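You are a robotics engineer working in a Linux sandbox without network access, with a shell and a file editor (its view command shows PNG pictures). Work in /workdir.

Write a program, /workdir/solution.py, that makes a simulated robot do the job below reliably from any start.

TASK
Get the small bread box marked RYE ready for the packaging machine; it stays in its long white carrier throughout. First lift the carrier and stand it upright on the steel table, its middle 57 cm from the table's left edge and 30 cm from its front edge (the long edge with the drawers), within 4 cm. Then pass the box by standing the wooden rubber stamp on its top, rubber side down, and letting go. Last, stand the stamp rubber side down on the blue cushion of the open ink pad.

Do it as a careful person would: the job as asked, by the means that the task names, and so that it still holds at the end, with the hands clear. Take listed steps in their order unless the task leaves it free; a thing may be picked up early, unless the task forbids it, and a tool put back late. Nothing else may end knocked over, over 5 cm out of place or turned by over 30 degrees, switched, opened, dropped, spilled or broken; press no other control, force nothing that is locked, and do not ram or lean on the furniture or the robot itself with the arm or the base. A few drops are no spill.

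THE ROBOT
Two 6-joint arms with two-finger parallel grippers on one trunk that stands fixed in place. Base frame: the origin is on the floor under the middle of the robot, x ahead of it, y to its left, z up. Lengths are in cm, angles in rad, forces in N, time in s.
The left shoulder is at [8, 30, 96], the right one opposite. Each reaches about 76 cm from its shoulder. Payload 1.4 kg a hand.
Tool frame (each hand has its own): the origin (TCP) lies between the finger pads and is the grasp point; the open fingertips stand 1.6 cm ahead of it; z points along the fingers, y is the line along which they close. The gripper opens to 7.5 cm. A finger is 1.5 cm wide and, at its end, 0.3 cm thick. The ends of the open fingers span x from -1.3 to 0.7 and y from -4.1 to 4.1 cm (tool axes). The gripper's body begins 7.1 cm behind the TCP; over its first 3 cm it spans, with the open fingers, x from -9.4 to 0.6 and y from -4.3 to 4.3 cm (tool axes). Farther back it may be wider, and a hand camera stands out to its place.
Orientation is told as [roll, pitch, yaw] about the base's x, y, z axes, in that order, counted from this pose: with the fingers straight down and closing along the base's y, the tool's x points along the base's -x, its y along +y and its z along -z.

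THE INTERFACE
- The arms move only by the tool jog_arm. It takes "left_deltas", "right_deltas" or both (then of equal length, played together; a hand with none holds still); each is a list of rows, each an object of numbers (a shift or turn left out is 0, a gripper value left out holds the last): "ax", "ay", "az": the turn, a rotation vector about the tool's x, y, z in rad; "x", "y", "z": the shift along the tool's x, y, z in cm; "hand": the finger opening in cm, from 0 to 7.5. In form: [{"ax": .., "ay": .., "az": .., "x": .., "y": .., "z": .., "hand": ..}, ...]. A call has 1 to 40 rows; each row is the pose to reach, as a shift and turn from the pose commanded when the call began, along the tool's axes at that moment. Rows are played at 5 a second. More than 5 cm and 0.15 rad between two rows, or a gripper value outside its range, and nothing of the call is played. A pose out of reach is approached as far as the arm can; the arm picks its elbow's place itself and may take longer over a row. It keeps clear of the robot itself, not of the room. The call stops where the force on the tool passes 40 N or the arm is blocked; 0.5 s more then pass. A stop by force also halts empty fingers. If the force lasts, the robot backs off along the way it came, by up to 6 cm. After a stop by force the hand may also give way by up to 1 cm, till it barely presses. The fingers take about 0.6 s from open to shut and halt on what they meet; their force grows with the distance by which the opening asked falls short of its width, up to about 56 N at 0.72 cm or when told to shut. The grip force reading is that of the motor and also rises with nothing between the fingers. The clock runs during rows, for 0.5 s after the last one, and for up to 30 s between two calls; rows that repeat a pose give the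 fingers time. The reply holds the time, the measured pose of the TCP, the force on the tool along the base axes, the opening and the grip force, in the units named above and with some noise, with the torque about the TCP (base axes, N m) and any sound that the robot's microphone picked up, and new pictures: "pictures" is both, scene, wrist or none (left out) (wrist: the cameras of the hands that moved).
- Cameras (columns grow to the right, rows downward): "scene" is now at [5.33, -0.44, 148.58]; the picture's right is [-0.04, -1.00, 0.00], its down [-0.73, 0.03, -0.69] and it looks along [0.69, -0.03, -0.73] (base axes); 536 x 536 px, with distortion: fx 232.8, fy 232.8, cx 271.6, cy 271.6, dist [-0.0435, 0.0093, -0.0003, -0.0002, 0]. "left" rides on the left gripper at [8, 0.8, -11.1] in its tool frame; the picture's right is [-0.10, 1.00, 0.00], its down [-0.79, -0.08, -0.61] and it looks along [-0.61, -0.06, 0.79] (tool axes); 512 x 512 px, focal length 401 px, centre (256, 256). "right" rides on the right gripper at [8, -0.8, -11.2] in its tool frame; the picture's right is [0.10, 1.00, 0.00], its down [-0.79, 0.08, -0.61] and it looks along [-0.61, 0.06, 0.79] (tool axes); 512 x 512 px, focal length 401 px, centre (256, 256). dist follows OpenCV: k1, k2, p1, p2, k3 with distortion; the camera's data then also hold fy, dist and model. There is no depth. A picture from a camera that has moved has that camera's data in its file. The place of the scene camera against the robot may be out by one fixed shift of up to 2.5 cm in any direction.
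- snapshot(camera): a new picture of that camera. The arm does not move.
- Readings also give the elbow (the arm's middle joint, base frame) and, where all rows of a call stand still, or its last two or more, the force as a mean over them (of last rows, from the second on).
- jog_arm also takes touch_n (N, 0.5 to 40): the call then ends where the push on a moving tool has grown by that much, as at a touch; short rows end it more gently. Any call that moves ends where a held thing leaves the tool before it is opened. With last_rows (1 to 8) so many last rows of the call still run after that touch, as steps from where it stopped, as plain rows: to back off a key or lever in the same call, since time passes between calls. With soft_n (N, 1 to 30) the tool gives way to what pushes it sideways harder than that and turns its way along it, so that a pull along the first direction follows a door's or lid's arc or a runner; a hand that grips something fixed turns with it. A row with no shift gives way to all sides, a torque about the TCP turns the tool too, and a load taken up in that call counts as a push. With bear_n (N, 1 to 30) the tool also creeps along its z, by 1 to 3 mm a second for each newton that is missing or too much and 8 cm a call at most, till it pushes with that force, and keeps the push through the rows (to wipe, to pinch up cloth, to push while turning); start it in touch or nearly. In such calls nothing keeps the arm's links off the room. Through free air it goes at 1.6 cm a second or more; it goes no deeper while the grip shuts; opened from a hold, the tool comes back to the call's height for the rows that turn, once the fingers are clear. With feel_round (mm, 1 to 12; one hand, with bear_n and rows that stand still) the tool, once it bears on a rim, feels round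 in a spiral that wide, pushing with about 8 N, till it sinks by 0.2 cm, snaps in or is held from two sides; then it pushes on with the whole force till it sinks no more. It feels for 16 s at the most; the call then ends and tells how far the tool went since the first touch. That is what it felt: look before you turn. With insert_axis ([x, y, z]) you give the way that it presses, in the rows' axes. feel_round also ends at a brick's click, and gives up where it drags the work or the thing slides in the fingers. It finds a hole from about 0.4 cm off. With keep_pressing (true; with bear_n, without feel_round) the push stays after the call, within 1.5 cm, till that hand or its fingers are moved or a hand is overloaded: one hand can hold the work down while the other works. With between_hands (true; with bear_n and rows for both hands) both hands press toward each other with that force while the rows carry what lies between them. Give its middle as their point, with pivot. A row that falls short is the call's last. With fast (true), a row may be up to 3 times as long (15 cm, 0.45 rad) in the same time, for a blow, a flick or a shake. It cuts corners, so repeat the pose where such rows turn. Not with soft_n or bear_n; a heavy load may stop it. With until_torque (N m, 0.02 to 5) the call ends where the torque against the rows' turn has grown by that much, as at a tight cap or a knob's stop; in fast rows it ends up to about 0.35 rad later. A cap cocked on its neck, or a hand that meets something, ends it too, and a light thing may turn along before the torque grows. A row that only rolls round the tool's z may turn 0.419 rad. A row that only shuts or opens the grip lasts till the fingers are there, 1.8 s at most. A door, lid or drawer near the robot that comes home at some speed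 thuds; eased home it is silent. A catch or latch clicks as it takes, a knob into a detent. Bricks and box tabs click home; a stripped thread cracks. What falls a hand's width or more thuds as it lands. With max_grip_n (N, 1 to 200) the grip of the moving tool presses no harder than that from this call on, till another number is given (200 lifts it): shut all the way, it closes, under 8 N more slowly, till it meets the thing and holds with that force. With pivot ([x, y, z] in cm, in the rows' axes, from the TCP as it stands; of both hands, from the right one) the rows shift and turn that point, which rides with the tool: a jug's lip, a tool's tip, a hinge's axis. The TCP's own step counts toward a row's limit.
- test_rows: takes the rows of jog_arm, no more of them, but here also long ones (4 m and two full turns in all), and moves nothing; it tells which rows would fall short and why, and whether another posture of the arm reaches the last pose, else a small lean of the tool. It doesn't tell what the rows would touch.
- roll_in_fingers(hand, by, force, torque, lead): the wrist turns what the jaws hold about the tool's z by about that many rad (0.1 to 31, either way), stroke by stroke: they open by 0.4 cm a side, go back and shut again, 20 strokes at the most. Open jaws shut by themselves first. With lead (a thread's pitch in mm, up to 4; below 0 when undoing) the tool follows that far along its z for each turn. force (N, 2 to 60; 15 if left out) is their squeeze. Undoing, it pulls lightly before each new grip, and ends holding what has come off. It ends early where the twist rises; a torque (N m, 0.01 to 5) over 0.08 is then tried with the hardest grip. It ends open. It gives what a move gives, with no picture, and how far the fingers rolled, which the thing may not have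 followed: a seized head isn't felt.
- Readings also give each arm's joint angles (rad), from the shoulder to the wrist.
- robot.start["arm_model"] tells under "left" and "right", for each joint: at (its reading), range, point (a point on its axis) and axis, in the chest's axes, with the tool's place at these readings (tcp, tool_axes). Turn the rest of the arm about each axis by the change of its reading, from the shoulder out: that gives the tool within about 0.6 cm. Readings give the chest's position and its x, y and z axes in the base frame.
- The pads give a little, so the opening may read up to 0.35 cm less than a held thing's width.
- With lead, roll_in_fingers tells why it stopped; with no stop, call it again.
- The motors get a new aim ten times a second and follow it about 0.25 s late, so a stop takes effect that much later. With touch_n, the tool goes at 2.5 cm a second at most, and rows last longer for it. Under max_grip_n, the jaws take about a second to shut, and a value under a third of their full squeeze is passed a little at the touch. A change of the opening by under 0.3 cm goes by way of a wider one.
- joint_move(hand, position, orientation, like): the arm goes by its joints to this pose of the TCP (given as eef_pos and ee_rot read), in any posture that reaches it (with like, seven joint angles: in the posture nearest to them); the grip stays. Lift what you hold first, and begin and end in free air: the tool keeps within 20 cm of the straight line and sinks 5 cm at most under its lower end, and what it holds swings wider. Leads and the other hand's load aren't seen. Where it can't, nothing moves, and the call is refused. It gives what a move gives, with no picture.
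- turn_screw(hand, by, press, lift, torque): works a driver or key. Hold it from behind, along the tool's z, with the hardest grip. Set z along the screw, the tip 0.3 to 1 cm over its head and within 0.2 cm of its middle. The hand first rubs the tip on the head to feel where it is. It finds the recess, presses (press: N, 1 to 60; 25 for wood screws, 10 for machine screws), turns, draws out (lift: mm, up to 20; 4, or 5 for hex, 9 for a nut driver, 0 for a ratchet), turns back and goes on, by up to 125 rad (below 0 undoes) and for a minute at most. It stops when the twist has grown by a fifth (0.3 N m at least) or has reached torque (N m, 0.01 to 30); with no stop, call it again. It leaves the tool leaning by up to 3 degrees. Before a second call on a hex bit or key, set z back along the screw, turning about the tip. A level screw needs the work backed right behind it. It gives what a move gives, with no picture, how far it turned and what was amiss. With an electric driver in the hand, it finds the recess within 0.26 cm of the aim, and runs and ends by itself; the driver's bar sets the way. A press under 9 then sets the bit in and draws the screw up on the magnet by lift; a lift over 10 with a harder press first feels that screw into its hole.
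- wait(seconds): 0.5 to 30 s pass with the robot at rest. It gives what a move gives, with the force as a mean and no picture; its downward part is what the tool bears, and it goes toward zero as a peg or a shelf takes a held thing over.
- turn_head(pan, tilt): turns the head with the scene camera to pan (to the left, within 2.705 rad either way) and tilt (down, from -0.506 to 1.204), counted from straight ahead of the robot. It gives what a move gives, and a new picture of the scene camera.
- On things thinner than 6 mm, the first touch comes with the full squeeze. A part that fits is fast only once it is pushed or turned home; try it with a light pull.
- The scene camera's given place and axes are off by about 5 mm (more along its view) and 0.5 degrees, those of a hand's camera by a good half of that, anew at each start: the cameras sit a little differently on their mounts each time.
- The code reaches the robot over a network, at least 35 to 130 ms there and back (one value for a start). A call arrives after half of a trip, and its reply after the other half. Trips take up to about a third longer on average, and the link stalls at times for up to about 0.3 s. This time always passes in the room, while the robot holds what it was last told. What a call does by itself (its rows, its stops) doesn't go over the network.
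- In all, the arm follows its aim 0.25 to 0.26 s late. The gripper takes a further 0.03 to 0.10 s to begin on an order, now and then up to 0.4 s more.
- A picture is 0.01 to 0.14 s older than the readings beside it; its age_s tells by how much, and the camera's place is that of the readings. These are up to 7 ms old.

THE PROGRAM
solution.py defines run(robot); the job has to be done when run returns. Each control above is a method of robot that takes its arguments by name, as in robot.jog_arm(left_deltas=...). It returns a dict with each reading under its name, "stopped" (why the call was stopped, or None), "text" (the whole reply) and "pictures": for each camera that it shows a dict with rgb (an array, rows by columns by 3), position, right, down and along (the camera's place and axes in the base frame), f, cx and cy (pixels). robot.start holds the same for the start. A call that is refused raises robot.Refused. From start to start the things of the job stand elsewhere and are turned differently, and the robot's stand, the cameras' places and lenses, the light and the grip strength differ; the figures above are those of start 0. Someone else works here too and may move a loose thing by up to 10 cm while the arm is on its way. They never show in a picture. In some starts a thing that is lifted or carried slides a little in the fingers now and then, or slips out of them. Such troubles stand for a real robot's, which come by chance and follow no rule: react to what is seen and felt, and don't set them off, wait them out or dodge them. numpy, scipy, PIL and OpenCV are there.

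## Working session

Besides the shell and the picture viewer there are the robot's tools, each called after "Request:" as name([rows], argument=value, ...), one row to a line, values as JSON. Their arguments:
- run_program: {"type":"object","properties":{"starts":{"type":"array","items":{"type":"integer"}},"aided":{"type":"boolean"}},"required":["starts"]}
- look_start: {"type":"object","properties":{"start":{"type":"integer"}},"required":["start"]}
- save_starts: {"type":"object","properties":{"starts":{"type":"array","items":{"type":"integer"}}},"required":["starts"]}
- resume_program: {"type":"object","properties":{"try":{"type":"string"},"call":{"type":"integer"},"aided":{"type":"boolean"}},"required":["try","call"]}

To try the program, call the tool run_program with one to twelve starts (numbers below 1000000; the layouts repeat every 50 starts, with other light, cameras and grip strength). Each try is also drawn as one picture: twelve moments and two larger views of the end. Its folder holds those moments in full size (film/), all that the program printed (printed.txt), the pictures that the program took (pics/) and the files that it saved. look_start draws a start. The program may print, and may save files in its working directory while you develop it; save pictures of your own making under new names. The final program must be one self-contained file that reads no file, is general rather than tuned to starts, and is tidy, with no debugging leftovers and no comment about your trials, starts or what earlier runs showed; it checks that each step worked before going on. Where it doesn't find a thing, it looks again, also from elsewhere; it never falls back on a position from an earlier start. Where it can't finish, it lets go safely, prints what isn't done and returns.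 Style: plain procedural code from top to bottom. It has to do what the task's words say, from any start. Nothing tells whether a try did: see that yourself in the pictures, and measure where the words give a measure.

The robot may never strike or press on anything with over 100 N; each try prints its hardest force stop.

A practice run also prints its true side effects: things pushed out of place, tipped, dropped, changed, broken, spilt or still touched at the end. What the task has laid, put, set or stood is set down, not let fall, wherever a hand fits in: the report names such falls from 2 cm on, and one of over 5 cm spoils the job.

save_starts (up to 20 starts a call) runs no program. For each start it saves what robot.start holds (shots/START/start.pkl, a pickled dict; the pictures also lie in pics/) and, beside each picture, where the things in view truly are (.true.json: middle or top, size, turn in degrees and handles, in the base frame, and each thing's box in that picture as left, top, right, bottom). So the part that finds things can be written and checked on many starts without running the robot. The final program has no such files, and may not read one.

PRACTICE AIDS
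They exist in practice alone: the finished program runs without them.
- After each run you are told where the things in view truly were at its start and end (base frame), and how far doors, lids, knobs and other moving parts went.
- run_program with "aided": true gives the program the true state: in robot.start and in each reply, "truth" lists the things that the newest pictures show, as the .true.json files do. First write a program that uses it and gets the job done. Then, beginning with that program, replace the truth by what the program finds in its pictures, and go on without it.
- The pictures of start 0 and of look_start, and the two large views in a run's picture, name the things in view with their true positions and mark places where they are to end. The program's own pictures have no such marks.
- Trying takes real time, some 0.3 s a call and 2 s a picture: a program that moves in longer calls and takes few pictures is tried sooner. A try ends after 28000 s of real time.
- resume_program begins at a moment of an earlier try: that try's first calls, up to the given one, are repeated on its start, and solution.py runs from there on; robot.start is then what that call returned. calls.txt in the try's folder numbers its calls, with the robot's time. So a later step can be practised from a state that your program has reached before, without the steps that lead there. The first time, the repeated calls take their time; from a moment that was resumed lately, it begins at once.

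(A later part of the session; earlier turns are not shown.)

Request:
run_program(starts=[66,68,75,76,77,78,79,101,119,100,105,113], aided=true)

```text
start 66: the program ran to its end; ended at 159 s after 93 calls; force stops 0; side effects: none; picture: runs/025_start66/film.png
truly, at the start (base frame, cm): walled loaf carrier middle [46.9, -15.1, 92.9], turned 0.0 degrees; buffer table top [80.0, -29.0, 86.0], turned -90.0 degrees; rubber stamp middle [43.8, 12.6, 89.9], turned 86.0 degrees; small rye bread box middle [47.4, -15.0, 92.0], turned -90.0 degrees; ink pad top [54.8, 16.0, 87.4], turned -90.0 degrees; ink pad middle [58.4, 16.0, 86.8], turned -90.0 degrees; tool drawer middle [57.5, 6.0, 74.3], slid to 0.0 (shut 0.0, open 36.0); small white bread box middle [74.4, 26.0, 91.5], turned -92.0 degrees
truly, at the end (base frame, cm): walled loaf carrier middle [70.9, -15.5, 92.9], turned 0.0 degrees; buffer table top [80.0, -29.0, 86.0], turned -90.0 degrees; rubber stamp middle [54.0, 15.1, 91.3], turned 87.0 degrees; small rye bread box middle [71.4, -15.3, 92.0], turned -90.0 degrees; ink pad top [54.8, 16.0, 87.4], turned -90.0 degrees
truly, parts that move: tool drawer slides from 0 (shut) to 360 (open) mm: 0 at the start, 0 to 0 on the way, 0 at the end; supply drawer slides from 0 (shut) to 360 (open) mm: 0 at the start, 0 to 0 on the way, 0 at the end; feed pusher slides from 0 (shut) to 1280 (open) mm: 0 at the start, 0 to 0 on the way, 0 at the end
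Done.

start 68: the program ran to its end; ended at 204 s after 111 calls; force stops 0; side effects: none; picture: runs/025_start68/film.png
truly, at the start (base frame, cm): walled loaf carrier middle [54.5, -13.9, 92.9], turned 0.0 degrees; buffer table top [80.0, -24.0, 86.0], turned -90.0 degrees; rubber stamp middle [47.0, 24.4, 89.9], turned -53.0 degrees; small rye bread box middle [55.0, -13.8, 92.0], turned -90.0 degrees; ink pad top [63.0, 31.8, 87.4], turned -93.0 degrees; ink pad middle [66.6, 31.6, 86.8], turned -93.0 degrees; tool drawer middle [57.5, 11.0, 74.3], slid to 0.0 (shut 0.0, open 36.0); supply drawer middle [57.5, -59.0, 74.3], slid to 0.0 (shut 0.0, open 36.0)
truly, at the end (base frame, cm): walled loaf carrier middle [70.7, -11.1, 92.9], turned 1.0 degrees; buffer table top [80.0, -24.0, 86.0], turned -90.0 degrees; rubber stamp middle [62.2, 31.8, 91.3], turned -94.0 degrees; small rye bread box middle [71.2, -10.9, 92.0], turned -90.0 degrees; ink pad top [63.0, 31.8, 87.4], turned -93.0 degrees
truly, parts that move: tool drawer slides from 0 (shut) to 360 (open) mm: 0 at the start, 0 to 0 on the way, 0 at the end; supply drawer slides from 0 (shut) to 360 (open) mm: 0 at the start, 0 to 0 on the way, 0 at the end; feed pusher slides from 0 (shut) to 1280 (open) mm: 0 at the start, 0 to 0 on the way, 0 at the end
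Done.

start 75: the program ran to its end; ended at 159 s after 97 calls; force stops 0; side effects: none; picture: runs/025_start75/film.png
truly, at the start (base frame, cm): walled loaf carrier middle [43.7, -10.1, 92.9], turned 0.0 degrees; buffer table top [75.0, -24.0, 86.0], turned -90.0 degrees; rubber stamp middle [39.2, 14.2, 89.9], turned -129.0 degrees; small rye bread box middle [44.2, -10.0, 92.0], turned -90.0 degrees; ink pad top [51.6, 21.0, 87.4], turned -90.0 degrees; ink pad middle [55.2, 21.0, 86.8], turned -90.0 degrees; tool drawer middle [52.5, 11.0, 74.3], slid to 0.0 (shut 0.0, open 36.0); supply drawer middle [52.5, -59.0, 74.3], slid to 0.0 (shut 0.0, open 36.0); small white bread box middle [71.2, 31.0, 91.5], turned -92.0 degrees; bread block middle [75.0, -45.0, 91.9]; writing pad middle [75.0, -65.0, 86.4], turned -94.0 degrees
truly, at the end (base frame, cm): walled loaf carrier middle [65.8, -11.1, 92.9], turned 1.0 degrees; buffer table top [75.0, -24.0, 86.0], turned -90.0 degrees; rubber stamp middle [50.8, 20.0, 91.3], turned -93.0 degrees; small rye bread box middle [66.3, -11.0, 92.0], turned -89.0 degrees; ink pad top [51.6, 21.0, 87.4], turned -90.0 degrees; ink pad middle [55.2, 21.0, 86.8], turned -90.0 degrees; supply drawer middle [52.5, -59.0, 74.3], slid to 0.0 (shut 0.0, open 36.0)
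truly, parts that move: tool drawer slides from 0 (shut) to 360 (open) mm: 0 at the start, 0 to 0 on the way, 0 at the end; supply drawer slides from 0 (shut) to 360 (open) mm: 0 at the start, 0 to 0 on the way, 0 at the end; feed pusher slides from 0 (shut) to 1280 (open) mm: 0 at the start, 0 to 0 on the way, 0 at the end
Done.

start 76: the program ran to its end; ended at 199 s after 112 calls; force stops 0; side effects: none; picture: runs/025_start76/film.png
truly, at the start (base frame, cm): walled loaf carrier middle [54.5, -20.2, 92.9], turned 0.0 degrees; buffer table top [80.0, -29.0, 86.0], turned -90.0 degrees; rubber stamp middle [43.8, 12.3, 89.9], turned 76.0 degrees; small rye bread box middle [55.0, -20.1, 92.0], turned -90.0 degrees; ink pad top [64.8, 11.5, 87.4], turned 1.0 degrees; ink pad middle [64.7, 15.1, 86.8], turned 1.0 degrees; tool drawer middle [57.5, 6.0, 74.3], slid to 0.0 (shut 0.0, open 36.0); small white bread box middle [82.0, 20.9, 91.5], turned -92.0 degrees
truly, at the end (base frame, cm): walled loaf carrier middle [70.7, -15.5, 92.9], turned 0.0 degrees; buffer table top [80.0, -29.0, 86.0], turned -90.0 degrees; rubber stamp middle [63.5, 12.0, 91.3], turned 0.0 degrees; small rye bread box middle [71.2, -15.4, 92.0], turned -90.0 degrees; ink pad top [64.8, 11.5, 87.4], turned 1.0 degrees
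truly, parts that move: tool drawer slides from 0 (shut) to 360 (open) mm: 0 at the start, 0 to 0 on the way, 0 at the end; supply drawer slides from 0 (shut) to 360 (open) mm: 0 at the start, 0 to 0 on the way, 0 at the end; feed pusher slides from 0 (shut) to 1280 (open) mm: 0 at the start, 0 to 0 on the way, 0 at the end
Done.

start 77: the program ran to its end; ended at 244 s after 137 calls; force stops 0; side effects: none; picture: runs/025_start77/film.png
truly, at the start (base frame, cm): walled loaf carrier middle [54.5, -1.2, 92.9], turned 0.0 degrees; buffer table top [80.0, -19.0, 86.0], turned -90.0 degrees; rubber stamp middle [48.8, 27.9, 89.9], turned -128.0 degrees; small rye bread box middle [55.0, -1.1, 92.0], turned -90.0 degrees; ink pad middle [62.4, 38.9, 86.8], turned 90.0 degrees; tool drawer middle [57.5, 16.0, 74.3], slid to 0.0 (shut 0.0, open 36.0); supply drawer middle [57.5, -54.0, 74.3], slid to 0.0 (shut 0.0, open 36.0); bread block middle [80.0, -40.0, 91.9]; small white bread box middle [82.0, 39.9, 91.5], turned -92.0 degrees
truly, at the end (base frame, cm): walled loaf carrier middle [70.8, -4.9, 92.9], turned -1.0 degrees; buffer table top [80.0, -19.0, 86.0], turned -90.0 degrees; rubber stamp middle [65.5, 39.0, 91.3], turned -91.0 degrees; small rye bread box middle [71.3, -4.8, 92.0], turned -91.0 degrees; ink pad top [66.0, 38.9, 87.4], turned 90.0 degrees; ink pad middle [62.4, 38.9, 86.8], turned 90.0 degrees
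truly, parts that move: tool drawer slides from 0 (shut) to 360 (open) mm: 0 at the start, 0 to 0 on the way, 0 at the end; supply drawer slides from 0 (shut) to 360 (open) mm: 0 at the start, 0 to 0 on the way, 0 at the end; feed pusher slides from 0 (shut) to 1280 (open) mm: 0 at the start, 0 to 0 on the way, 0 at the end
Done.

start 78: the program ran to its end; ended at 198 s after 121 calls; force stops 0; side effects: none; picture: runs/025_start78/film.png
truly, at the start (base frame, cm): walled loaf carrier middle [49.5, -9.0, 92.9], turned 0.0 degrees; buffer table top [75.0, -34.0, 86.0], turned -90.0 degrees; rubber stamp middle [43.9, 16.4, 89.9], turned -109.0 degrees; small rye bread box middle [50.0, -8.9, 92.0], turned -90.0 degrees; ink pad top [62.9, 24.7, 87.4], turned 30.0 degrees; ink pad middle [61.1, 27.8, 86.8], turned 30.0 degrees; tool drawer middle [52.5, 1.0, 74.3], slid to 0.0 (shut 0.0, open 36.0); small white bread box middle [77.0, 32.1, 91.5], turned -92.0 degrees
truly, at the end (base frame, cm): walled loaf carrier middle [65.9, -19.7, 92.9], turned 0.0 degrees; buffer table top [75.0, -34.0, 86.0], turned -90.0 degrees; rubber stamp middle [62.1, 25.4, 91.3], turned -151.0 degrees; small rye bread box middle [66.4, -19.6, 92.0], turned -90.0 degrees; ink pad top [62.9, 24.7, 87.4], turned 30.0 degrees
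truly, parts that move: tool drawer slides from 0 (shut) to 360 (open) mm: 0 at the start, 0 to 0 on the way, 0 at the end; supply drawer slides from 0 (shut) to 360 (open) mm: 0 at the start, 0 to 0 on the way, 0 at the end; feed pusher slides from 0 (shut) to 1280 (open) mm: 0 at the start, 0 to 0 on the way, 0 at the end
Done.

start 79: the program ran to its end; ended at 272 s after 161 calls; force stops 0; side effects: none; picture: runs/025_start79/film.png
truly, at the start (base frame, cm): walled loaf carrier middle [48.5, -5.1, 92.9], turned 0.0 degrees; buffer table top [80.0, -19.0, 86.0], turned -90.0 degrees; rubber stamp middle [45.6, 23.0, 89.9], turned 17.0 degrees; small rye bread box middle [49.0, -5.0, 92.0], turned -90.0 degrees; ink pad top [64.3, 32.9, 87.4], turned 96.0 degrees; ink pad middle [60.7, 32.5, 86.8], turned 96.0 degrees; tool drawer middle [57.5, 16.0, 74.3], slid to 0.0 (shut 0.0, open 36.0); supply drawer middle [57.5, -54.0, 74.3], slid to 0.0 (shut 0.0, open 36.0)
truly, at the end (base frame, cm): walled loaf carrier middle [70.7, -5.4, 92.9], turned 1.0 degrees; buffer table top [80.0, -19.0, 86.0], turned -90.0 degrees; rubber stamp middle [64.3, 32.5, 91.3], turned 96.0 degrees; small rye bread box middle [71.2, -5.3, 92.0], turned -90.0 degrees; ink pad top [64.3, 32.9, 87.4], turned 96.0 degrees
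truly, parts that move: tool drawer slides from 0 (shut) to 360 (open) mm: 0 at the start, 0 to 0 on the way, 0 at the end; supply drawer slides from 0 (shut) to 360 (open) mm: 0 at the start, 0 to 0 on the way, 0 at the end; feed pusher slides from 0 (shut) to 1280 (open) mm: 0 at the start, 0 to 0 on the way, 0 at the end
Done.

start 101: the program ran to its end; ended at 234 s after 115 calls; force stops 0; side effects: none; picture: runs/025_start101/film.png
truly, at the start (base frame, cm): walled loaf carrier middle [58.2, -15.1, 92.9], turned 0.0 degrees; buffer table top [90.0, -29.0, 86.0], turned -90.0 degrees; rubber stamp middle [55.0, 20.2, 89.9], turned -166.0 degrees; small rye bread box middle [58.7, -15.0, 92.0], turned -90.0 degrees; ink pad top [72.4, 24.5, 87.4], turned 176.0 degrees; ink pad middle [72.2, 20.9, 86.8], turned 176.0 degrees; tool drawer middle [67.5, 6.0, 74.3], slid to 0.0 (shut 0.0, open 36.0)
truly, at the end (base frame, cm): walled loaf carrier middle [78.3, -13.3, 92.9], turned 3.0 degrees; buffer table top [90.0, -29.0, 86.0], turned -90.0 degrees; rubber stamp middle [71.3, 24.6, 91.3], turned 173.0 degrees; small rye bread box middle [78.8, -13.1, 92.0], turned -87.0 degrees; ink pad top [72.4, 24.5, 87.4], turned 176.0 degrees
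truly, parts that move: tool drawer slides from 0 (shut) to 360 (open) mm: 0 at the start, 0 to 0 on the way, 0 at the end; supply drawer slides from 0 (shut) to 360 (open) mm: 0 at the start, 0 to 0 on the way, 0 at the end; feed pusher slides from 0 (shut) to 1280 (open) mm: 0 at the start, 0 to 0 on the way, 0 at the end
Done.

start 119: the program ran to its end; ended at 202 s after 119 calls; force stops 0; side effects: none; picture: runs/025_start119/film.png
truly, at the start (base frame, cm): walled loaf carrier middle [51.9, -20.1, 92.9], turned 0.0 degrees; buffer table top [85.0, -34.0, 86.0], turned -90.0 degrees; rubber stamp middle [50.4, 15.5, 89.9], turned -56.0 degrees; small rye bread box middle [52.4, -20.0, 92.0], turned -90.0 degrees; ink pad top [59.8, 11.0, 87.4], turned -90.0 degrees; ink pad middle [63.4, 11.0, 86.8], turned -90.0 degrees; tool drawer middle [62.5, 1.0, 74.3], slid to 0.0 (shut 0.0, open 36.0); small white bread box middle [79.4, 21.0, 91.5], turned -92.0 degrees
truly, at the end (base frame, cm): walled loaf carrier middle [74.3, -17.8, 92.9], turned 5.0 degrees; buffer table top [85.0, -34.0, 86.0], turned -90.0 degrees; rubber stamp middle [58.5, 10.8, 91.3], turned -90.0 degrees; small rye bread box middle [74.7, -17.7, 92.0], turned -85.0 degrees; ink pad top [59.8, 11.0, 87.4], turned -90.0 degrees
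truly, parts that move: tool drawer slides from 0 (shut) to 360 (open) mm: 0 at the start, 0 to 0 on the way, 0 at the end; supply drawer slides from 0 (shut) to 360 (open) mm: 0 at the start, 0 to 0 on the way, 0 at the end; feed pusher slides from 0 (shut) to 1280 (open) mm: 0 at the start, 0 to 0 on the way, 0 at the end
Done.

start 100: the program ran to its end; ended at 211 s after 116 calls; force stops 0; side effects: none; picture: runs/025_start100/film.png
truly, at the start (base frame, cm): walled loaf carrier middle [54.5, -15.4, 92.9], turned 0.0 degrees; buffer table top [80.0, -39.0, 86.0], turned -90.0 degrees; rubber stamp middle [51.5, 11.6, 89.9], turned -143.0 degrees; small rye bread box middle [55.0, -15.3, 92.0], turned -90.0 degrees; ink pad top [66.2, 26.2, 87.4], turned 79.0 degrees; ink pad middle [62.6, 26.9, 86.8], turned 79.0 degrees; tool drawer middle [57.5, -4.0, 74.3], slid to 0.0 (shut 0.0, open 36.0); small white bread box middle [82.0, 25.7, 91.5], turned -92.0 degrees
truly, at the end (base frame, cm): walled loaf carrier middle [70.2, -24.7, 92.9], turned 0.0 degrees; buffer table top [80.0, -39.0, 86.0], turned -90.0 degrees; rubber stamp middle [65.6, 26.2, 91.3], turned -103.0 degrees; small rye bread box middle [70.7, -24.6, 92.0], turned -90.0 degrees; ink pad top [66.2, 26.2, 87.4], turned 79.0 degrees
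truly, parts that move: tool drawer slides from 0 (shut) to 360 (open) mm: 0 at the start, 0 to 0 on the way, 0 at the end; supply drawer slides from 0 (shut) to 360 (open) mm: 0 at the start, 0 to 0 on the way, 0 at the end; feed pusher slides from 0 (shut) to 1280 (open) mm: 0 at the start, 0 to 0 on the way, 0 at the end; tunnel guard lid turns from 0 (shut) to 195 (open) degrees: -0 at the start, -0 to -0 on the way, -0 at the end
Done.

start 105: the program ran to its end; ended at 196 s after 113 calls; force stops 0; side effects: none; picture: runs/025_start105/film.png
truly, at the start (base frame, cm): walled loaf carrier middle [54.5, -16.2, 92.9], turned 0.0 degrees; buffer table top [80.0, -39.0, 86.0], turned -90.0 degrees; rubber stamp middle [47.2, 17.5, 89.9], turned 154.0 degrees; small rye bread box middle [55.0, -16.1, 92.0], turned -90.0 degrees; ink pad top [66.6, 11.4, 87.4], turned 72.0 degrees; ink pad middle [63.2, 12.5, 86.8], turned 72.0 degrees; tool drawer middle [57.5, -4.0, 74.3], slid to 0.0 (shut 0.0, open 36.0); small white bread box middle [82.0, 24.9, 91.5], turned -92.0 degrees
truly, at the end (base frame, cm): walled loaf carrier middle [69.9, -24.9, 92.9], turned 0.0 degrees; buffer table top [80.0, -39.0, 86.0], turned -90.0 degrees; rubber stamp middle [66.0, 11.3, 91.3], turned -110.0 degrees; small rye bread box middle [70.4, -24.8, 92.0], turned -90.0 degrees; ink pad top [66.6, 11.4, 87.4], turned 72.0 degrees
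truly, parts that move: tool drawer slides from 0 (shut) to 360 (open) mm: 0 at the start, 0 to 0 on the way, 0 at the end; supply drawer slides from 0 (shut) to 360 (open) mm: 0 at the start, 0 to 0 on the way, 0 at the end; feed pusher slides from 0 (shut) to 1280 (open) mm: 0 at the start, 0 to 0 on the way, 0 at the end
Done.

start 113: the program ran to its end; ended at 169 s after 92 calls; force stops 0; side effects: none; picture: runs/025_start113/film.png
truly, at the start (base frame, cm): walled loaf carrier middle [50.4, -25.1, 92.9], turned 0.0 degrees; buffer table top [80.0, -39.0, 86.0], turned -90.0 degrees; rubber stamp middle [46.0, 11.9, 89.9], turned -31.0 degrees; small rye bread box middle [50.9, -25.0, 92.0], turned -90.0 degrees; ink pad top [64.1, 6.8, 87.4], turned 16.0 degrees; ink pad middle [63.1, 10.3, 86.8], turned 16.0 degrees; tool drawer middle [57.5, -4.0, 74.3], slid to 0.0 (shut 0.0, open 36.0); small white bread box middle [77.9, 16.0, 91.5], turned -92.0 degrees
truly, at the end (base frame, cm): walled loaf carrier middle [70.6, -24.6, 92.9], turned 4.0 degrees; rubber stamp middle [63.9, 6.3, 91.3], turned 19.0 degrees; small rye bread box middle [71.1, -24.4, 92.0], turned -86.0 degrees; ink pad top [64.1, 6.8, 87.4], turned 16.0 degrees
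truly, parts that move: tool drawer slides from 0 (shut) to 360 (open) mm: 0 at the start, 0 to 0 on the way, 0 at the end; supply drawer slides from 0 (shut) to 360 (open) mm: 0 at the start, 0 to 0 on the way, 0 at the end; feed pusher slides from 0 (shut) to 1280 (open) mm: 0 at the start, 0 to 0 on the way, 0 at the end
Done.
```

```bash
cd /workdir/dev; cat p_see.py p_find.py
```

```text
# ---------------------------------------------------------------- pictures

def prepared(shot):
    """A picture with its camera, its colours in a white-balanced log scale, and a map of its edges."""
    colour = np.log(cv2.GaussianBlur(shot["rgb"].astype(np.float32), (0, 0), 0.8) + 12.0)
    lightness = colour.mean(axis=2)
    chroma = colour - lightness[..., None]
    glare = ramp(colour.max(axis=2), np.log(255.0), np.log(266.0))
    plain = (lightness > np.median(lightness)) & (glare == 0)
    chroma -= np.median(chroma[plain], axis=0)
    warmth = chroma[..., 0] - chroma[..., 2]
    redness = chroma[..., 0] + chroma[..., 2] - 2 * chroma[..., 1]
    tones = np.dstack([lightness, 1.5 * warmth, redness])
    dx, dy = (cv2.Sobel(tones, cv2.CV_32F, *order, scale=1 / 8) for order in ((1, 0), (0, 1)))
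    energy = (dx ** 2 + dy ** 2).sum(axis=2, keepdims=True)
    edges = np.dstack([(dx ** 2 - dy ** 2).sum(axis=2), 2 * (dx * dy).sum(axis=2)]) / (energy + 0.02 ** 2)
    return {"eye": np.array(shot["position"], float), "axes": np.array([shot["right"], shot["down"], shot["along"]]),
            "focal": np.array([shot["f"], shot.get("fy", shot["f"])]), "centre": np.array([shot["cx"], shot["cy"]]),
            "lens": np.array(shot.get("dist", np.zeros(5)), float), "tones": tones, "edges": edges,
            "lightness": lightness, "warmth": warmth, "redness": redness, "glare": glare}


def project(view, points):
    local = (points - view["eye"]) @ view["axes"].T
    x, y = np.moveaxis(local[..., :2] / np.maximum(local[..., 2:], 1.0), -1, 0)
    k1, k2, p1, p2, k3 = view["lens"]
    r2 = np.minimum(x * x + y * y, 4.0)
    gain = 1 + r2 * (k1 + r2 * (k2 + r2 * k3))
    bent = np.stack([x * gain + 2 * p1 * x * y + p2 * (r2 + 2 * x * x),
                     y * gain + 2 * p2 * x * y + p1 * (r2 + 2 * y * y)], axis=-1)
    return bent * view["focal"] + view["centre"]


def sight_lines(view, pixels):
    flat = ((pixels - view["centre"]) / view["focal"]).reshape(-1, 1, 2)
    flat = cv2.undistortPoints(flat, np.eye(3), view["lens"]).reshape(-1, 2)
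    return np.c_[flat, np.ones(len(flat))] @ view["axes"]


def in_picture(view, pixels, border=2):
    return np.all((pixels > border) & (pixels < np.array(view["lightness"].shape[::-1]) - 1 - border), axis=-1)


def sample(image, pixels):
    """The values of an image at these pixels, interpolated."""
    flat = pixels.reshape(-1, 2).astype(np.float32)
    padded = np.resize(flat, (len(flat) // 1024 + 1, 1024, 2))
    values = cv2.remap(image.astype(np.float32), padded, None, cv2.INTER_LINEAR, borderMode=cv2.BORDER_REPLICATE)
    return values.reshape(-1, *image.shape[2:])[:len(flat)].reshape(pixels.shape[:-1] + image.shape[2:])


def ramp(values, low, high):
    return np.clip((values - low) / (high - low), 0.0, 1.0)


def wood_map(view):
    """From 0 to 1: how much each pixel looks like wood or brown card, which glare makes paler."""
    return ramp(view["warmth"] * (1 + view["glare"]), 0.12, 0.4) * ramp(-view["redness"], -0.55, -0.35)


# ---------------------------------------------------------------- fitting models to pictures

def nudged(pose, change):
    return pose[0] + change[:3], spin(change[3:]) @ pose[1]


def settle_pose(pose, misfit, prior, spread):
    """The pose with the least misfit in pixels that strays from the prior by about the given spread."""
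    def errors(change):
        trial = nudged(pose, change)
        strayed = np.r_[trial[0] - prior[0], Rotation.from_matrix(trial[1] @ prior[1].T).as_rotvec(degrees=True)]
        pixels = misfit(trial)
        return np.r_[np.sign(pixels) * np.sqrt(np.log1p(pixels ** 2)), strayed / spread]
    return nudged(pose, least_squares(errors, np.zeros(6), x_scale=[1, 1, 1, 0.1, 0.1, 0.1], max_nfev=12).x)


def edge_points(start, end, inside, eye, spacing=0.3):
    """Points along a straight edge, each with the direction that leads off it, away from the inside."""
    count = max(int(np.linalg.norm(end - start) / spacing), 2)
    points = start + (end - start) * ((np.arange(count) + 0.5) / count)[:, None]
    across = unit(np.cross(end - start, points - eye))
    return np.hstack([points, across * np.sign(across[0] @ (start - inside))])


def outline_pixels(view, pose, outline):
    """Where the points of an outline lie in the picture, and their outward directions there."""
    points = pose[0][..., None, :] + outline[:, :3] @ pose[1].T
    pixels = project(view, points)
    return pixels, unit(project(view, points + 0.01 * outline[:, 3:] @ pose[1].T) - pixels + 1e-9)


def edge_support(edges, pixels, normals):
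    """From -1 to 1: how well the picture's edges at these pixels lie across the normals."""
    along = sample(edges, pixels)
    return along[..., 0] * (normals[..., 0] ** 2 - normals[..., 1] ** 2) + 2 * along[..., 1] * normals.prod(axis=-1)


def fit_outline(view, outline_of, colour, pose, spread, ranges=(12, 8, 5, 3, 2)):
    """Pull a model's outline onto the picture's edges. Gives the pose and the share of it that is seen."""
    prior = pose
    for search in ranges:
        outline = outline_of(pose[1].T @ (view["eye"] - pose[0]))
        pixels, normals = outline_pixels(view, pose, outline)
        shown = in_picture(view, pixels)
        if shown.sum() < 0.4 * len(outline):
            return pose, 0.0
        outline, pixels, normals = outline[shown], pixels[shown], normals[shown]
        steps = np.arange(-search, search + 0.1, 0.5)
        across = pixels[:, None] + steps[:, None] * normals[:, None]
        inner, outer = across - normals[:, None], across + normals[:, None]
        contrast = np.linalg.norm(sample(view["tones"], inner) - sample(view["tones"], outer), axis=-1)
        leaving = sample(colour, inner - normals[:, None]) - sample(colour, outer + normals[:, None])
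        support = edge_support(view["edges"], across, normals[:, None])
        merit = np.sqrt(contrast) * np.maximum(support, 0) * (1.5 + leaving) * np.exp(-0.5 * (steps / search) ** 2)
        best = np.arange(len(across)), merit.argmax(axis=1)
        found = support[best] > 0.3
        targets = across[best]

        def misfit(trial):
            return ((project(view, trial[0] + outline[:, :3] @ trial[1].T) - targets) * normals).sum(axis=1)[found]

        pose = settle_pose(pose, lambda trial: misfit(trial) / max(search / 4, 1.0), prior, spread)
    return pose, float((np.exp(-0.5 * (misfit(pose) / 1.2) ** 2) * support[best][found]).sum() / len(outline))


def outline_scores(view, colour, outline, positions, axes, margin):
    """How well an outline suits the picture at each of these positions, by its edges and its colour."""
    pixels, normals = outline_pixels(view, (positions, axes), outline)
    edges = cv2.GaussianBlur(view["edges"], (0, 0), margin / 2)
    inside, outside = sample(colour, pixels - margin * normals), sample(colour, pixels + margin * normals)
    merit = edge_support(edges, pixels, normals) + 0.6 * inside - 0.3 * outside
    return (merit * in_picture(view, pixels)).mean(axis=-1)


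def best_apart(positions, scores, count, distance):
    """Indices of the best scores, no two of them at nearby positions."""
    scores, chosen = scores.copy(), []
    while len(chosen) < count and np.isfinite(scores.max()):
        chosen.append(int(scores.argmax()))
        scores[np.linalg.norm(positions - positions[chosen[-1]], axis=-1) < distance] = -np.inf
    return chosen


def grid(centre, heading, *spans):
    """Points round a centre, ahead, sideways and up; each span is a half width and a step."""
    offsets = np.stack(np.meshgrid(*(np.arange(-half, half + 1e-6, step) for half, step in spans)), axis=-1)
    return centre + offsets.reshape(-1, 3) @ turn(heading).T


# ---------------------------------------------------------------- the table, the boxes and the ink pad

def rectangle_outline(half):
    corners = np.array([[-1, -1, 0], [1, -1, 0], [1, 1, 0], [-1, 1, 0]]) * np.r_[half, 0]
    return lambda eye: np.vstack([edge_points(start, end, np.zeros(3), eye, 0.4)
                                  for start, end in zip(corners, np.roll(corners, 1, axis=0))])


def search_level(view, colour, outline_of, places, yaws, count, apart=4.0):
    """The best fits of a level outline at any of these places and yaws, in the head's picture."""
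    if not len(places):
        return []
    eye = view["eye"] - places.mean(axis=0)
    scores = np.array([outline_scores(view, colour, outline_of(turn(-yaw) @ eye), places, turn(yaw), 2)
                       for yaw in yaws])
    return [fit_outline(view, outline_of, colour, (places[index], turn(yaws[scores[:, index].argmax()])),
                        [3, 3, 0.01, 0.01, 0.01, 10], (3, 2, 2))
            for index in best_apart(places, scores.max(axis=0), count, apart)]


def table_corner(view):
    """The pose of the table's front left corner, or None."""
    steel = ramp(view["lightness"] + 2 * view["warmth"] - np.median(view["lightness"]), -1.0, 0.5)

    def edges(eye):
        return np.vstack([edge_points(np.zeros(3), np.array(end), np.array([9.0, -9.0, 0.0]), eye, 1.0)
                          for end in ([45.0, 0.0, 0.0], [0.0, -75.0, 0.0])])

    places = grid(np.array([42.0, 45.0, TABLE_Z]), 0, (24, 0.8), (28, 0.8), (0, 1))
    pose, quality = search_level(view, steel, edges, places, np.arange(-9, 9.1, 1.5), 1)[0]
    return shifted(pose, -EDGE_GLARE * pose[1][:, 1]) if quality > 0.5 else None


def table_places(table, height, step):
    """Points at a height over the part of the table that the arms can work on."""
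    return grid(table[0] + table[1] @ [27, -44, height], yaw_of(table), (28, step), (47, step), (0, 1))


def box_silhouette(middle, half, eye, rounding=0.0, spacing=0.3):
    half, parts = half - rounding, []
    for axis, signs in itertools.product(range(3), itertools.product((-1, 1), repeat=2)):
        corner, along = np.insert(signs, axis, 0) * half, np.eye(3)[axis] * half
        facing = np.delete((eye - middle - corner) * corner, axis) > 0
        if facing[0] != facing[1]:
            parts.append(edge_points(middle + corner - along, middle + corner + along, middle, eye, spacing))
    outline = np.vstack(parts)
    outline[:, :3] += rounding * outline[:, 3:]
    return outline


def loose_boxes(view, table):
    """The poses of the other bread box and the loaf, which the hands must keep off."""
    kraft, half = wood_map(view), np.array([BOX_HALF, BOX_HALF, BOX_TOP / 2 - 0.25])
    places = table_places(table, 0.0, 0.7)
    places = places[sample(cv2.blur(kraft, (21, 27)), project(view, places + UP * half[2])) > 0.6]
    fits = search_level(view, kraft, lambda eye: box_silhouette(UP * half[2], half, eye, spacing=0.8),
                        places, np.arange(-45, 45, 7.5), 5, apart=11.0)
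    if DEBUG: print('   boxes', [(f[0][0][:2].round().tolist(), round(f[1], 2)) for f in fits])
    return [pose for pose, quality in fits if quality > 0.5]


def cushion_from_afar(view, table):
    """The pose of the blue cushion's top in the head's picture, or None."""
    blue = ramp(-view["warmth"], 0.2, 0.55)
    places = table_places(table, CUSHION_TOP, 0.5)
    places = places[sample(cv2.blur(blue, (7, 7)), project(view, places)) > 0.7]
    fits = []
    for pose, quality in search_level(view, blue, rectangle_outline(CUSHION_HALF), places, np.arange(0, 180, 7.5), 5):
        inside = grid(pose[0], yaw_of(pose), (4, 1), (2, 1), (0, 1))
        fits.append((pose, quality * sample(blue, project(view, inside)).mean()))
    if DEBUG: print('   cushion', [round(f[1], 2) for f in fits])
    pose, quality = max(fits, key=lambda fit: fit[1], default=(None, 0))
    return pose if quality > 0.4 else None


def cushion_close(view, guess, reach, stamp=None):
    """The pose of the cushion's top in a hand's picture, or None. The stamp may hide a part of it."""
    blue, rim = ramp(-view["warmth"], 0.12, 0.32), rectangle_outline(CUSHION_HALF)

    def outline_of(eye):
        outline = rim(eye)
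        if stamp is None:
            return outline
        points, eye = ((guess[0] + part @ guess[1].T - stamp[0]) @ stamp[1] for part in (outline[:, :3], eye))
        return outline[~(behind_block(points, eye, 0.4) | behind_handle(points, eye, 0.4))]

    places = grid(guess[0], bearing(guess[0] - view["eye"]), (reach, reach / 5), (reach, 0.3), (0.65 * reach, 0.22))
    fits = []
    for yaw, roll in itertools.product((-6, 0, 6), (-4, 0, 4)):
        axes = spin(np.radians(roll) * view["axes"][2]) @ guess[1] @ turn(yaw)
        outline = outline_of(axes.T @ (view["eye"] - guess[0]))
        if len(outline) < 15:
            return None
        scores = outline_scores(view, blue, outline, places, axes, 4)
        pose, quality = fit_outline(view, outline_of, blue, (places[scores.argmax()], axes), [3, 3, 2, 3, 3, 4])
        pixels, normals = outline_pixels(view, pose, outline)
        pixels, normals = (values[in_picture(view, pixels)] for values in (pixels, normals))
        if quality > 0:
            framed = sample(blue, pixels - 4 * normals) * (sample(view["warmth"], pixels + 5 * normals) < 0.4)
            fits.append((pose, quality * framed.mean()))
    if DEBUG: print('   cushion close', np.round([f[1] for f in fits], 2))
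    pose, quality = max(fits, key=lambda fit: fit[1], default=(None, 0))
    return pose if quality > 0.4 else None


# ---------------------------------------------------------------- the carrier

def dark_spots(view, radius):
    """A map of how much darker than a plain ring round it each spot of about this radius is."""
    soft = cv2.GaussianBlur(view["lightness"], (0, 0), radius / 2.5)
    around = np.array([np.roll(soft, np.rint(1.8 * radius * turn(yaw)[:2, 0]).astype(int), axis=(0, 1))
                       for yaw in range(0, 360, 30)])
    return around.min(axis=0) - soft - 0.3 * np.ptp(around, axis=0)


def bolt_pixels(view, pose):
    return project(view, pose[0][..., None, :] + BOLTS @ pose[1].T)


def carrier_from_afar(view, table, height_spread=0.01):
    """The poses of the carrier and of the lid of the box in it, from the head's picture, or None."""
    kraft = wood_map(view)
    places = table_places(table, BOX_TOP, 0.6)
    places = places[sample(cv2.blur(kraft, (17, 13)), project(view, places)) > 0.3]
    lids = search_level(view, kraft, rectangle_outline([BOX_HALF] * 2), places, np.arange(-45, 45, 5), 4, apart=9.0)
    dots = np.clip(cv2.blur(view["lightness"], (7, 1)) - view["lightness"], -0.05, 0.15)
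    dots = np.minimum(dots, cv2.medianBlur(view["lightness"], 5) - view["lightness"])
    best, found = 0.045, None
    for lid, quality in lids:
        lid = lid[0], turn(wrap(yaw_of(lid), 90))
        ring = lid[0] + RING_RADIUS * np.array([turn(yaw)[:, 0] for yaw in range(0, 360, 15)])
        tint = sample(view["tones"], project(view, np.array([ring, lid[0] + 1.5 * (ring - lid[0])]))).mean(axis=1)
        if DEBUG: print('   lid', lid[0].round(1), round(quality, 2), (tint[0] - tint[1]).round(2))
        if quality < 0.4 or (tint[0] - tint[1])[1:].min() < 0.0:
            continue
        depths = np.arange(-1.5, 1.6, 0.5)[:, None, None] * height_spread
        sight = (lid[0] - view["eye"]) / (lid[0] - view["eye"])[2]
        places = grid(lid[0] - lid[1] @ LID_IN_CARRIER, yaw_of(lid), (1.6, 0.2), (4.0, 0.2), (0, 1))
        places = (places + np.unique(depths.round(1), axis=0) * sight).reshape(-1, 3)
        for axes in (lid[1] @ turn(yaw) for yaw in np.arange(-4, 4.1, 0.8)):
            scores = sample(dots, bolt_pixels(view, (places, axes))).mean(axis=1)
            if scores.max() > best:
                best, found = scores.max(), ((places[scores.argmax()], axes), lid)
    if DEBUG: print('   bolts', best)
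    if found is None:
        return None
    pose, lid = found
    window = bolt_pixels(view, pose)[:, None] + grid(np.zeros(3), 0, (1.5, 0.25), (1.5, 0.25), (0, 1))[:, :2]
    weights = np.maximum(sample(dots, window), 0) ** 2
    seen = weights.max(axis=1) > 0.02 ** 2
    centres = (window * weights[..., None]).sum(axis=1)[seen] / weights.sum(axis=1)[seen, None]
    pose = settle_pose(pose, lambda trial: 4 * (bolt_pixels(view, trial)[seen] - centres).ravel(),
                       (np.r_[pose[0][:2], TABLE_Z], pose[1]), [3, 3, height_spread, 0.01, 0.01, 10])
    return pose, lid


def bolt_heads(view):
    """The centres of all that looks like a bolt's head in a hand's picture."""
    centres = []
    for radius in (5, 7.5, 11):
        spots = dark_spots(view, radius)
        peaks = (spots > 0.15) & (spots >= cv2.dilate(spots, np.ones((15, 15))))
        half = int(1.8 * radius)
        for pixel in np.argwhere(peaks)[:, ::-1]:
            if not in_picture(view, pixel, half) or any(np.linalg.norm(pixel - other) < half for other in centres):
                continue
            patch = view["lightness"][pixel[1] - half:pixel[1] + half + 1, pixel[0] - half:pixel[0] + half + 1]
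            dark = patch < 0.6 * np.percentile(patch, 70) + 0.4 * patch.min()
            contours = cv2.findContours(dark.astype(np.uint8), cv2.RETR_EXTERNAL, cv2.CHAIN_APPROX_NONE)[0]
            hull = cv2.moments(cv2.convexHull(max(contours, key=len)))
            if hull["m00"] > 15:
                centres.append(pixel - half + np.array([hull["m10"], hull["m01"]]) / hull["m00"])
    return np.array(centres).reshape(-1, 2)


def carrier_close(view, guess):
    """The carrier's pose from the bolts on its front, in a hand's picture. None unless three are seen."""
    heads = bolt_heads(view)
    if len(heads) < 3:
        return None
    sights = sight_lines(view, heads)
    sights /= np.hypot(sights[:, :1], sights[:, 1:2])
    best, found = 2.0, None
    for upper, lower in itertools.permutations(range(len(heads)), 2):
        drop = sights[upper] - sights[lower]
        if drop[2] < max(3 * np.hypot(*drop[:2]), 0.05):
            continue
        bolt = view["eye"] + sights[upper] * (BOLTS[0, 2] - BOLTS[1, 2]) / drop[2]
        places = bolt - BOLTS[::2] @ guess[1].T
        column = np.linalg.norm(places - guess[0], axis=1).argmin()
        if np.linalg.norm(places[column] - guess[0]) > 7:
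            continue
        pose, matches = (places[column], guess[1]), {2 * column: upper, 2 * column + 1: lower}
        for weight, gate in ((0.3, 50), (0.15, 20), (0.5, 8), (2.0, 3)):
            pose = settle_pose(pose, lambda trial: weight * (bolt_pixels(view, trial)[list(matches)]
                                                             - heads[list(matches.values())]).ravel(),
                               guess, [4, 4, 3, 4, 4, 4])
            gaps = np.linalg.norm(bolt_pixels(view, pose)[:, None] - heads, axis=-1)
            matches = {bolt: gaps[bolt].argmin() for bolt in np.flatnonzero(gaps.min(axis=1) < gate)}
        merit = np.exp(-0.5 * (gaps.min(axis=1) / 1.5) ** 2).sum() - 0.05 * np.linalg.norm(pose[0] - guess[0])
        if len(matches) >= 3 and merit > best:
            best, found = merit, pose
    if DEBUG: print('   close', len(heads), best)
    return found


def bolt_level(view, expected):
    """How high over the camera a bolt is that lies about at the expected point or lower. None if it isn't seen."""
    sight = expected - view["eye"]
    points = grid(expected - 1.6 * UP, bearing(sight), (0, 1), (1.2, 0.05), (2.9, 0.05))
    pixels = project(view, points)
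    merits = sample(dark_spots(view, 0.42 * view["focal"][0] / (sight @ view["axes"][2])), pixels)
    merits *= in_picture(view, pixels)
    if DEBUG: print('   bolt', merits.max())
    if merits.max() < 0.25:
        return None
    tops = points[merits > 0.6 * merits.max(), 2]
    return tops[tops > tops.max() - 1.0].mean() - view["eye"][2]


# ---------------------------------------------------------------- the stamp

def knob_of(stamp):
    return stamp[0] + stamp[1] @ (KNOB_Z * UP)


def lying(stamp):
    return tilt_of(stamp) > 45


def handle_outline(eye):
    heights = np.r_[np.arange(1.95, 7.1, 0.25), np.arange(7.15, 7.75, 0.07)]
    radii = np.interp(heights, *HANDLE.T)
    slopes = (np.interp(heights + 0.08, *HANDLE.T) - np.interp(heights - 0.08, *HANDLE.T)) / 0.16
    cosines = (radii + slopes * (eye[2] - heights)) / np.hypot(*eye[:2])
    parts = []
    for side in (-1, 1):
        angles = np.arctan2(eye[1], eye[0]) + side * np.arccos(np.clip(cosines, -1, 1))
        outward = np.c_[np.cos(angles), np.sin(angles)]
        parts.append(np.c_[outward * radii[:, None], heights, unit(np.c_[outward, -slopes])][np.abs(cosines) < 1])
    return np.vstack(parts)


def block_outline(eye):
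    """The silhouette of the wooden block with its rounded edges, and the rim of the rubber under it."""
    half = np.r_[BLOCK_HALF, (BLOCK_TOP - RUBBER_TOP) / 2]
    wood = box_silhouette(UP * (RUBBER_TOP + half[2]), half, eye, rounding=0.18)
    parts = [wood[(wood[:, 2] > RUBBER_TOP + 0.15) | (eye[2] < 0)]]
    for axis, sign in itertools.product(range(2), (-1, 1)):
        corner, along = np.eye(3)[axis] * sign * RUBBER_HALF[axis], np.eye(3)[1 - axis] * RUBBER_HALF[1 - axis]
        if (eye - corner) @ corner > 0 and eye[2] > 0:
            parts.append(edge_points(corner - along, corner + along, corner + UP, eye))
    return np.vstack(parts)


def behind_block(points, eye, margin):
    """Which of these points, given in the stamp's frame, its block hides from the eye."""
    sight = points[:, None] + unit(eye - points)[:, None] * np.arange(0.2, 14.0, 0.2)[:, None]
    return (np.abs(sight - UP * BLOCK_TOP / 2) < np.r_[BLOCK_HALF, BLOCK_TOP / 2] + margin).all(axis=2).any(axis=1)


def behind_handle(points, eye, margin):
    sight = points[:, None] + unit(eye - points)[:, None] * np.arange(0.2, 14.0, 0.2)[:, None]
    radii = np.interp(sight[..., 2], *HANDLE.T, left=-9.0, right=-9.0)
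    return (np.hypot(sight[..., 0], sight[..., 1]) < radii + margin).any(axis=1)


def stamp_outline(eye):
    handle, block = handle_outline(eye), block_outline(eye)
    return np.vstack([handle[~behind_block(handle[:, :3], eye, 0.0)], block[~behind_handle(block[:, :3], eye, 0.05)]])


def standing_stamp_close(view, guess, reach):
    """The pose of the upright stamp in a hand's picture, within reach of the guess, and the quality of the fit."""
    wood, heading = wood_map(view), bearing(guess - view["eye"])
    places = grid(guess, heading, (reach, 1.0), (reach, 0.2), (3.0, 0.25))
    places = places[(places - view["eye"]) @ view["axes"][2] > 9]
    scores = outline_scores(view, wood, handle_outline(view["eye"] - guess), places, np.eye(3), 3.5)
    fits = []
    for index in best_apart(places, scores, 3, 2.2):
        pose = fit_outline(view, handle_outline, wood, (places[index], np.eye(3)), [2, 2, 2, 2, 2, 1], (8, 4))[0]
        nearby = grid(pose[0], heading, (0.6, 0.6), (0.1, 0.1), (0.3, 0.15))
        turns = [pose[1] @ turn(yaw) for yaw in range(0, 180, 6)]
        merits = [outline_scores(view, wood, block_outline(axes.T @ (view["eye"] - pose[0])), nearby, axes, 4).max()
                  for axes in turns]
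        for choice in best_apart(np.array(turns)[:, :, 0], np.array(merits), 2, 0.3):
            fits.append(fit_outline(view, stamp_outline, wood, (pose[0], turns[choice]), [2, 2, 2, 2, 2, 20]))
    return max(fits, key=lambda fit: fit[1])


def stamp_about(view, guess, reach, twists, spread):
    """The stamp's pose in a hand's picture, and the quality of the fit.

    It is sought within reach of the guess, turned about its knob by each of these rotation vectors.
    """
    wood, knob, starts = wood_map(view), knob_of(guess), []
    step = 0.1 + reach / 22
    nearby = knob + grid(np.zeros(3), 0, (reach, step), (reach, step), (min(reach, 3.0), 4 * step)) @ view["axes"]
    for twist in twists:
        axes = spin(twist) @ guess[1]
        feet = nearby - axes @ (KNOB_Z * UP)
        outline = stamp_outline(axes.T @ (view["eye"] - knob) + KNOB_Z * UP)[::2]
        scores = outline_scores(view, wood, outline, feet, axes, 4)
        starts.append((scores.max(), (feet[scores.argmax()], axes), np.linalg.norm(twist)))
    starts.sort(key=lambda start: -start[0])
    fits = [(fit_outline(view, stamp_outline, wood, pose, spread), twist) for _, pose, twist in starts[:4]]
    return max(fits, key=lambda fit: fit[0][1] - 0.15 * min(fit[1], 0.4))[0]


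def stamp_again(view, last):
    """The stamp's pose when it is about where it last was but may lean more, and the quality of the fit."""
    leans = np.radians([0, -10, 10, -22, 22])[:, None] * view["axes"][0]
    return stamp_about(view, last, 1.7, leans, [1, 1, 1, 3, 3, 4])


def stamp_close(view, guess, reach):
    """The pose of the stamp, resting about as guessed and within reach of there, and the quality of the fit."""
    if lying(guess):
        return stamp_about(view, guess, reach, np.radians(np.arange(-18, 19, 9))[:, None] * UP, [2, 2, 2, 6, 6, 8])
    fits = [stamp_again(view, guess), standing_stamp_close(view, guess[0], reach)]
    return max(fits, key=lambda fit: fit[1] - 0.01 * max(tilt_of(fit[0]) - 8, 0))


def stamp_anyhow(view, ground):
    """The pose of the stamp, however it rests near this point, and the quality of the fit."""
    fits = [standing_stamp_close(view, ground, 6.0)]
    if fits[0][1] < 0.75:
        for rest, yaw in itertools.product((ON_ITS_SIDE, ON_ITS_END), range(0, 360, 45)):
            pose, quality = stamp_close(view, placed((ground, turn(yaw)), rest), 5.0)
            fits += [(pose, quality)] * (quality > 0.64)
    return max(fits, key=lambda fit: fit[1])


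def resting_outline(rest):
    """The outline of the stamp as it rests in this way, in a level frame on the table."""
    def outline_of(eye):
        outline = stamp_outline(rest[1].T @ (eye - rest[0]))
        return np.hstack([rest[0] + outline[:, :3] @ rest[1].T, outline[:, 3:] @ rest[1].T])
    return outline_of


def stamp_from_afar(view, table, boxes):
    """The likeliest places of the stamp in the head's picture, as standing poses: only a hand can tell if it lies."""
    wood = wood_map(view)
    slim = cv2.morphologyEx(wood, cv2.MORPH_TOPHAT, np.ones((17, 17)))
    places = table_places(table, 0.0, 1.0)
    for box in boxes:
        places = places[np.abs((places - box[0]) @ box[1]).max(axis=1) > BOX_HALF + 1]
    scores = sample(cv2.GaussianBlur(slim * ramp(view["warmth"], 0.3, 0.7), (0, 0), 3), project(view, places + 2 * UP))
    fits = []
    for seed in best_apart(places, scores, 3, 8.0):
        if scores[seed] < 0.2:
            break
        nearby, poses, merits = grid(places[seed], 0, (4.5, 0.45), (4.5, 0.45), (0, 1)), [], []
        for rest, span in RESTS:
            pose, quality = search_level(view, wood, resting_outline(rest), nearby, np.arange(0, span, 12), 1)[0]
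            outline = resting_outline(rest)(pose[1].T @ (view["eye"] - pose[0]))
            pixels, normals = outline_pixels(view, pose, outline)
            poses.append(pose)
            merits.append(quality * (sample(wood, pixels - 1.5 * normals) - sample(wood, pixels + 2.5 * normals)).mean())
        fits.append((poses[0 if merits[0] > 0.7 * max(merits) else np.argmax(merits)], max(merits)))
        if DEBUG: print('   stamp', fits[-1][0][0].round(), np.round(merits, 2))
    return [pose for pose, merit in sorted(fits, key=lambda fit: -fit[1]) if merit > 0.27]
```

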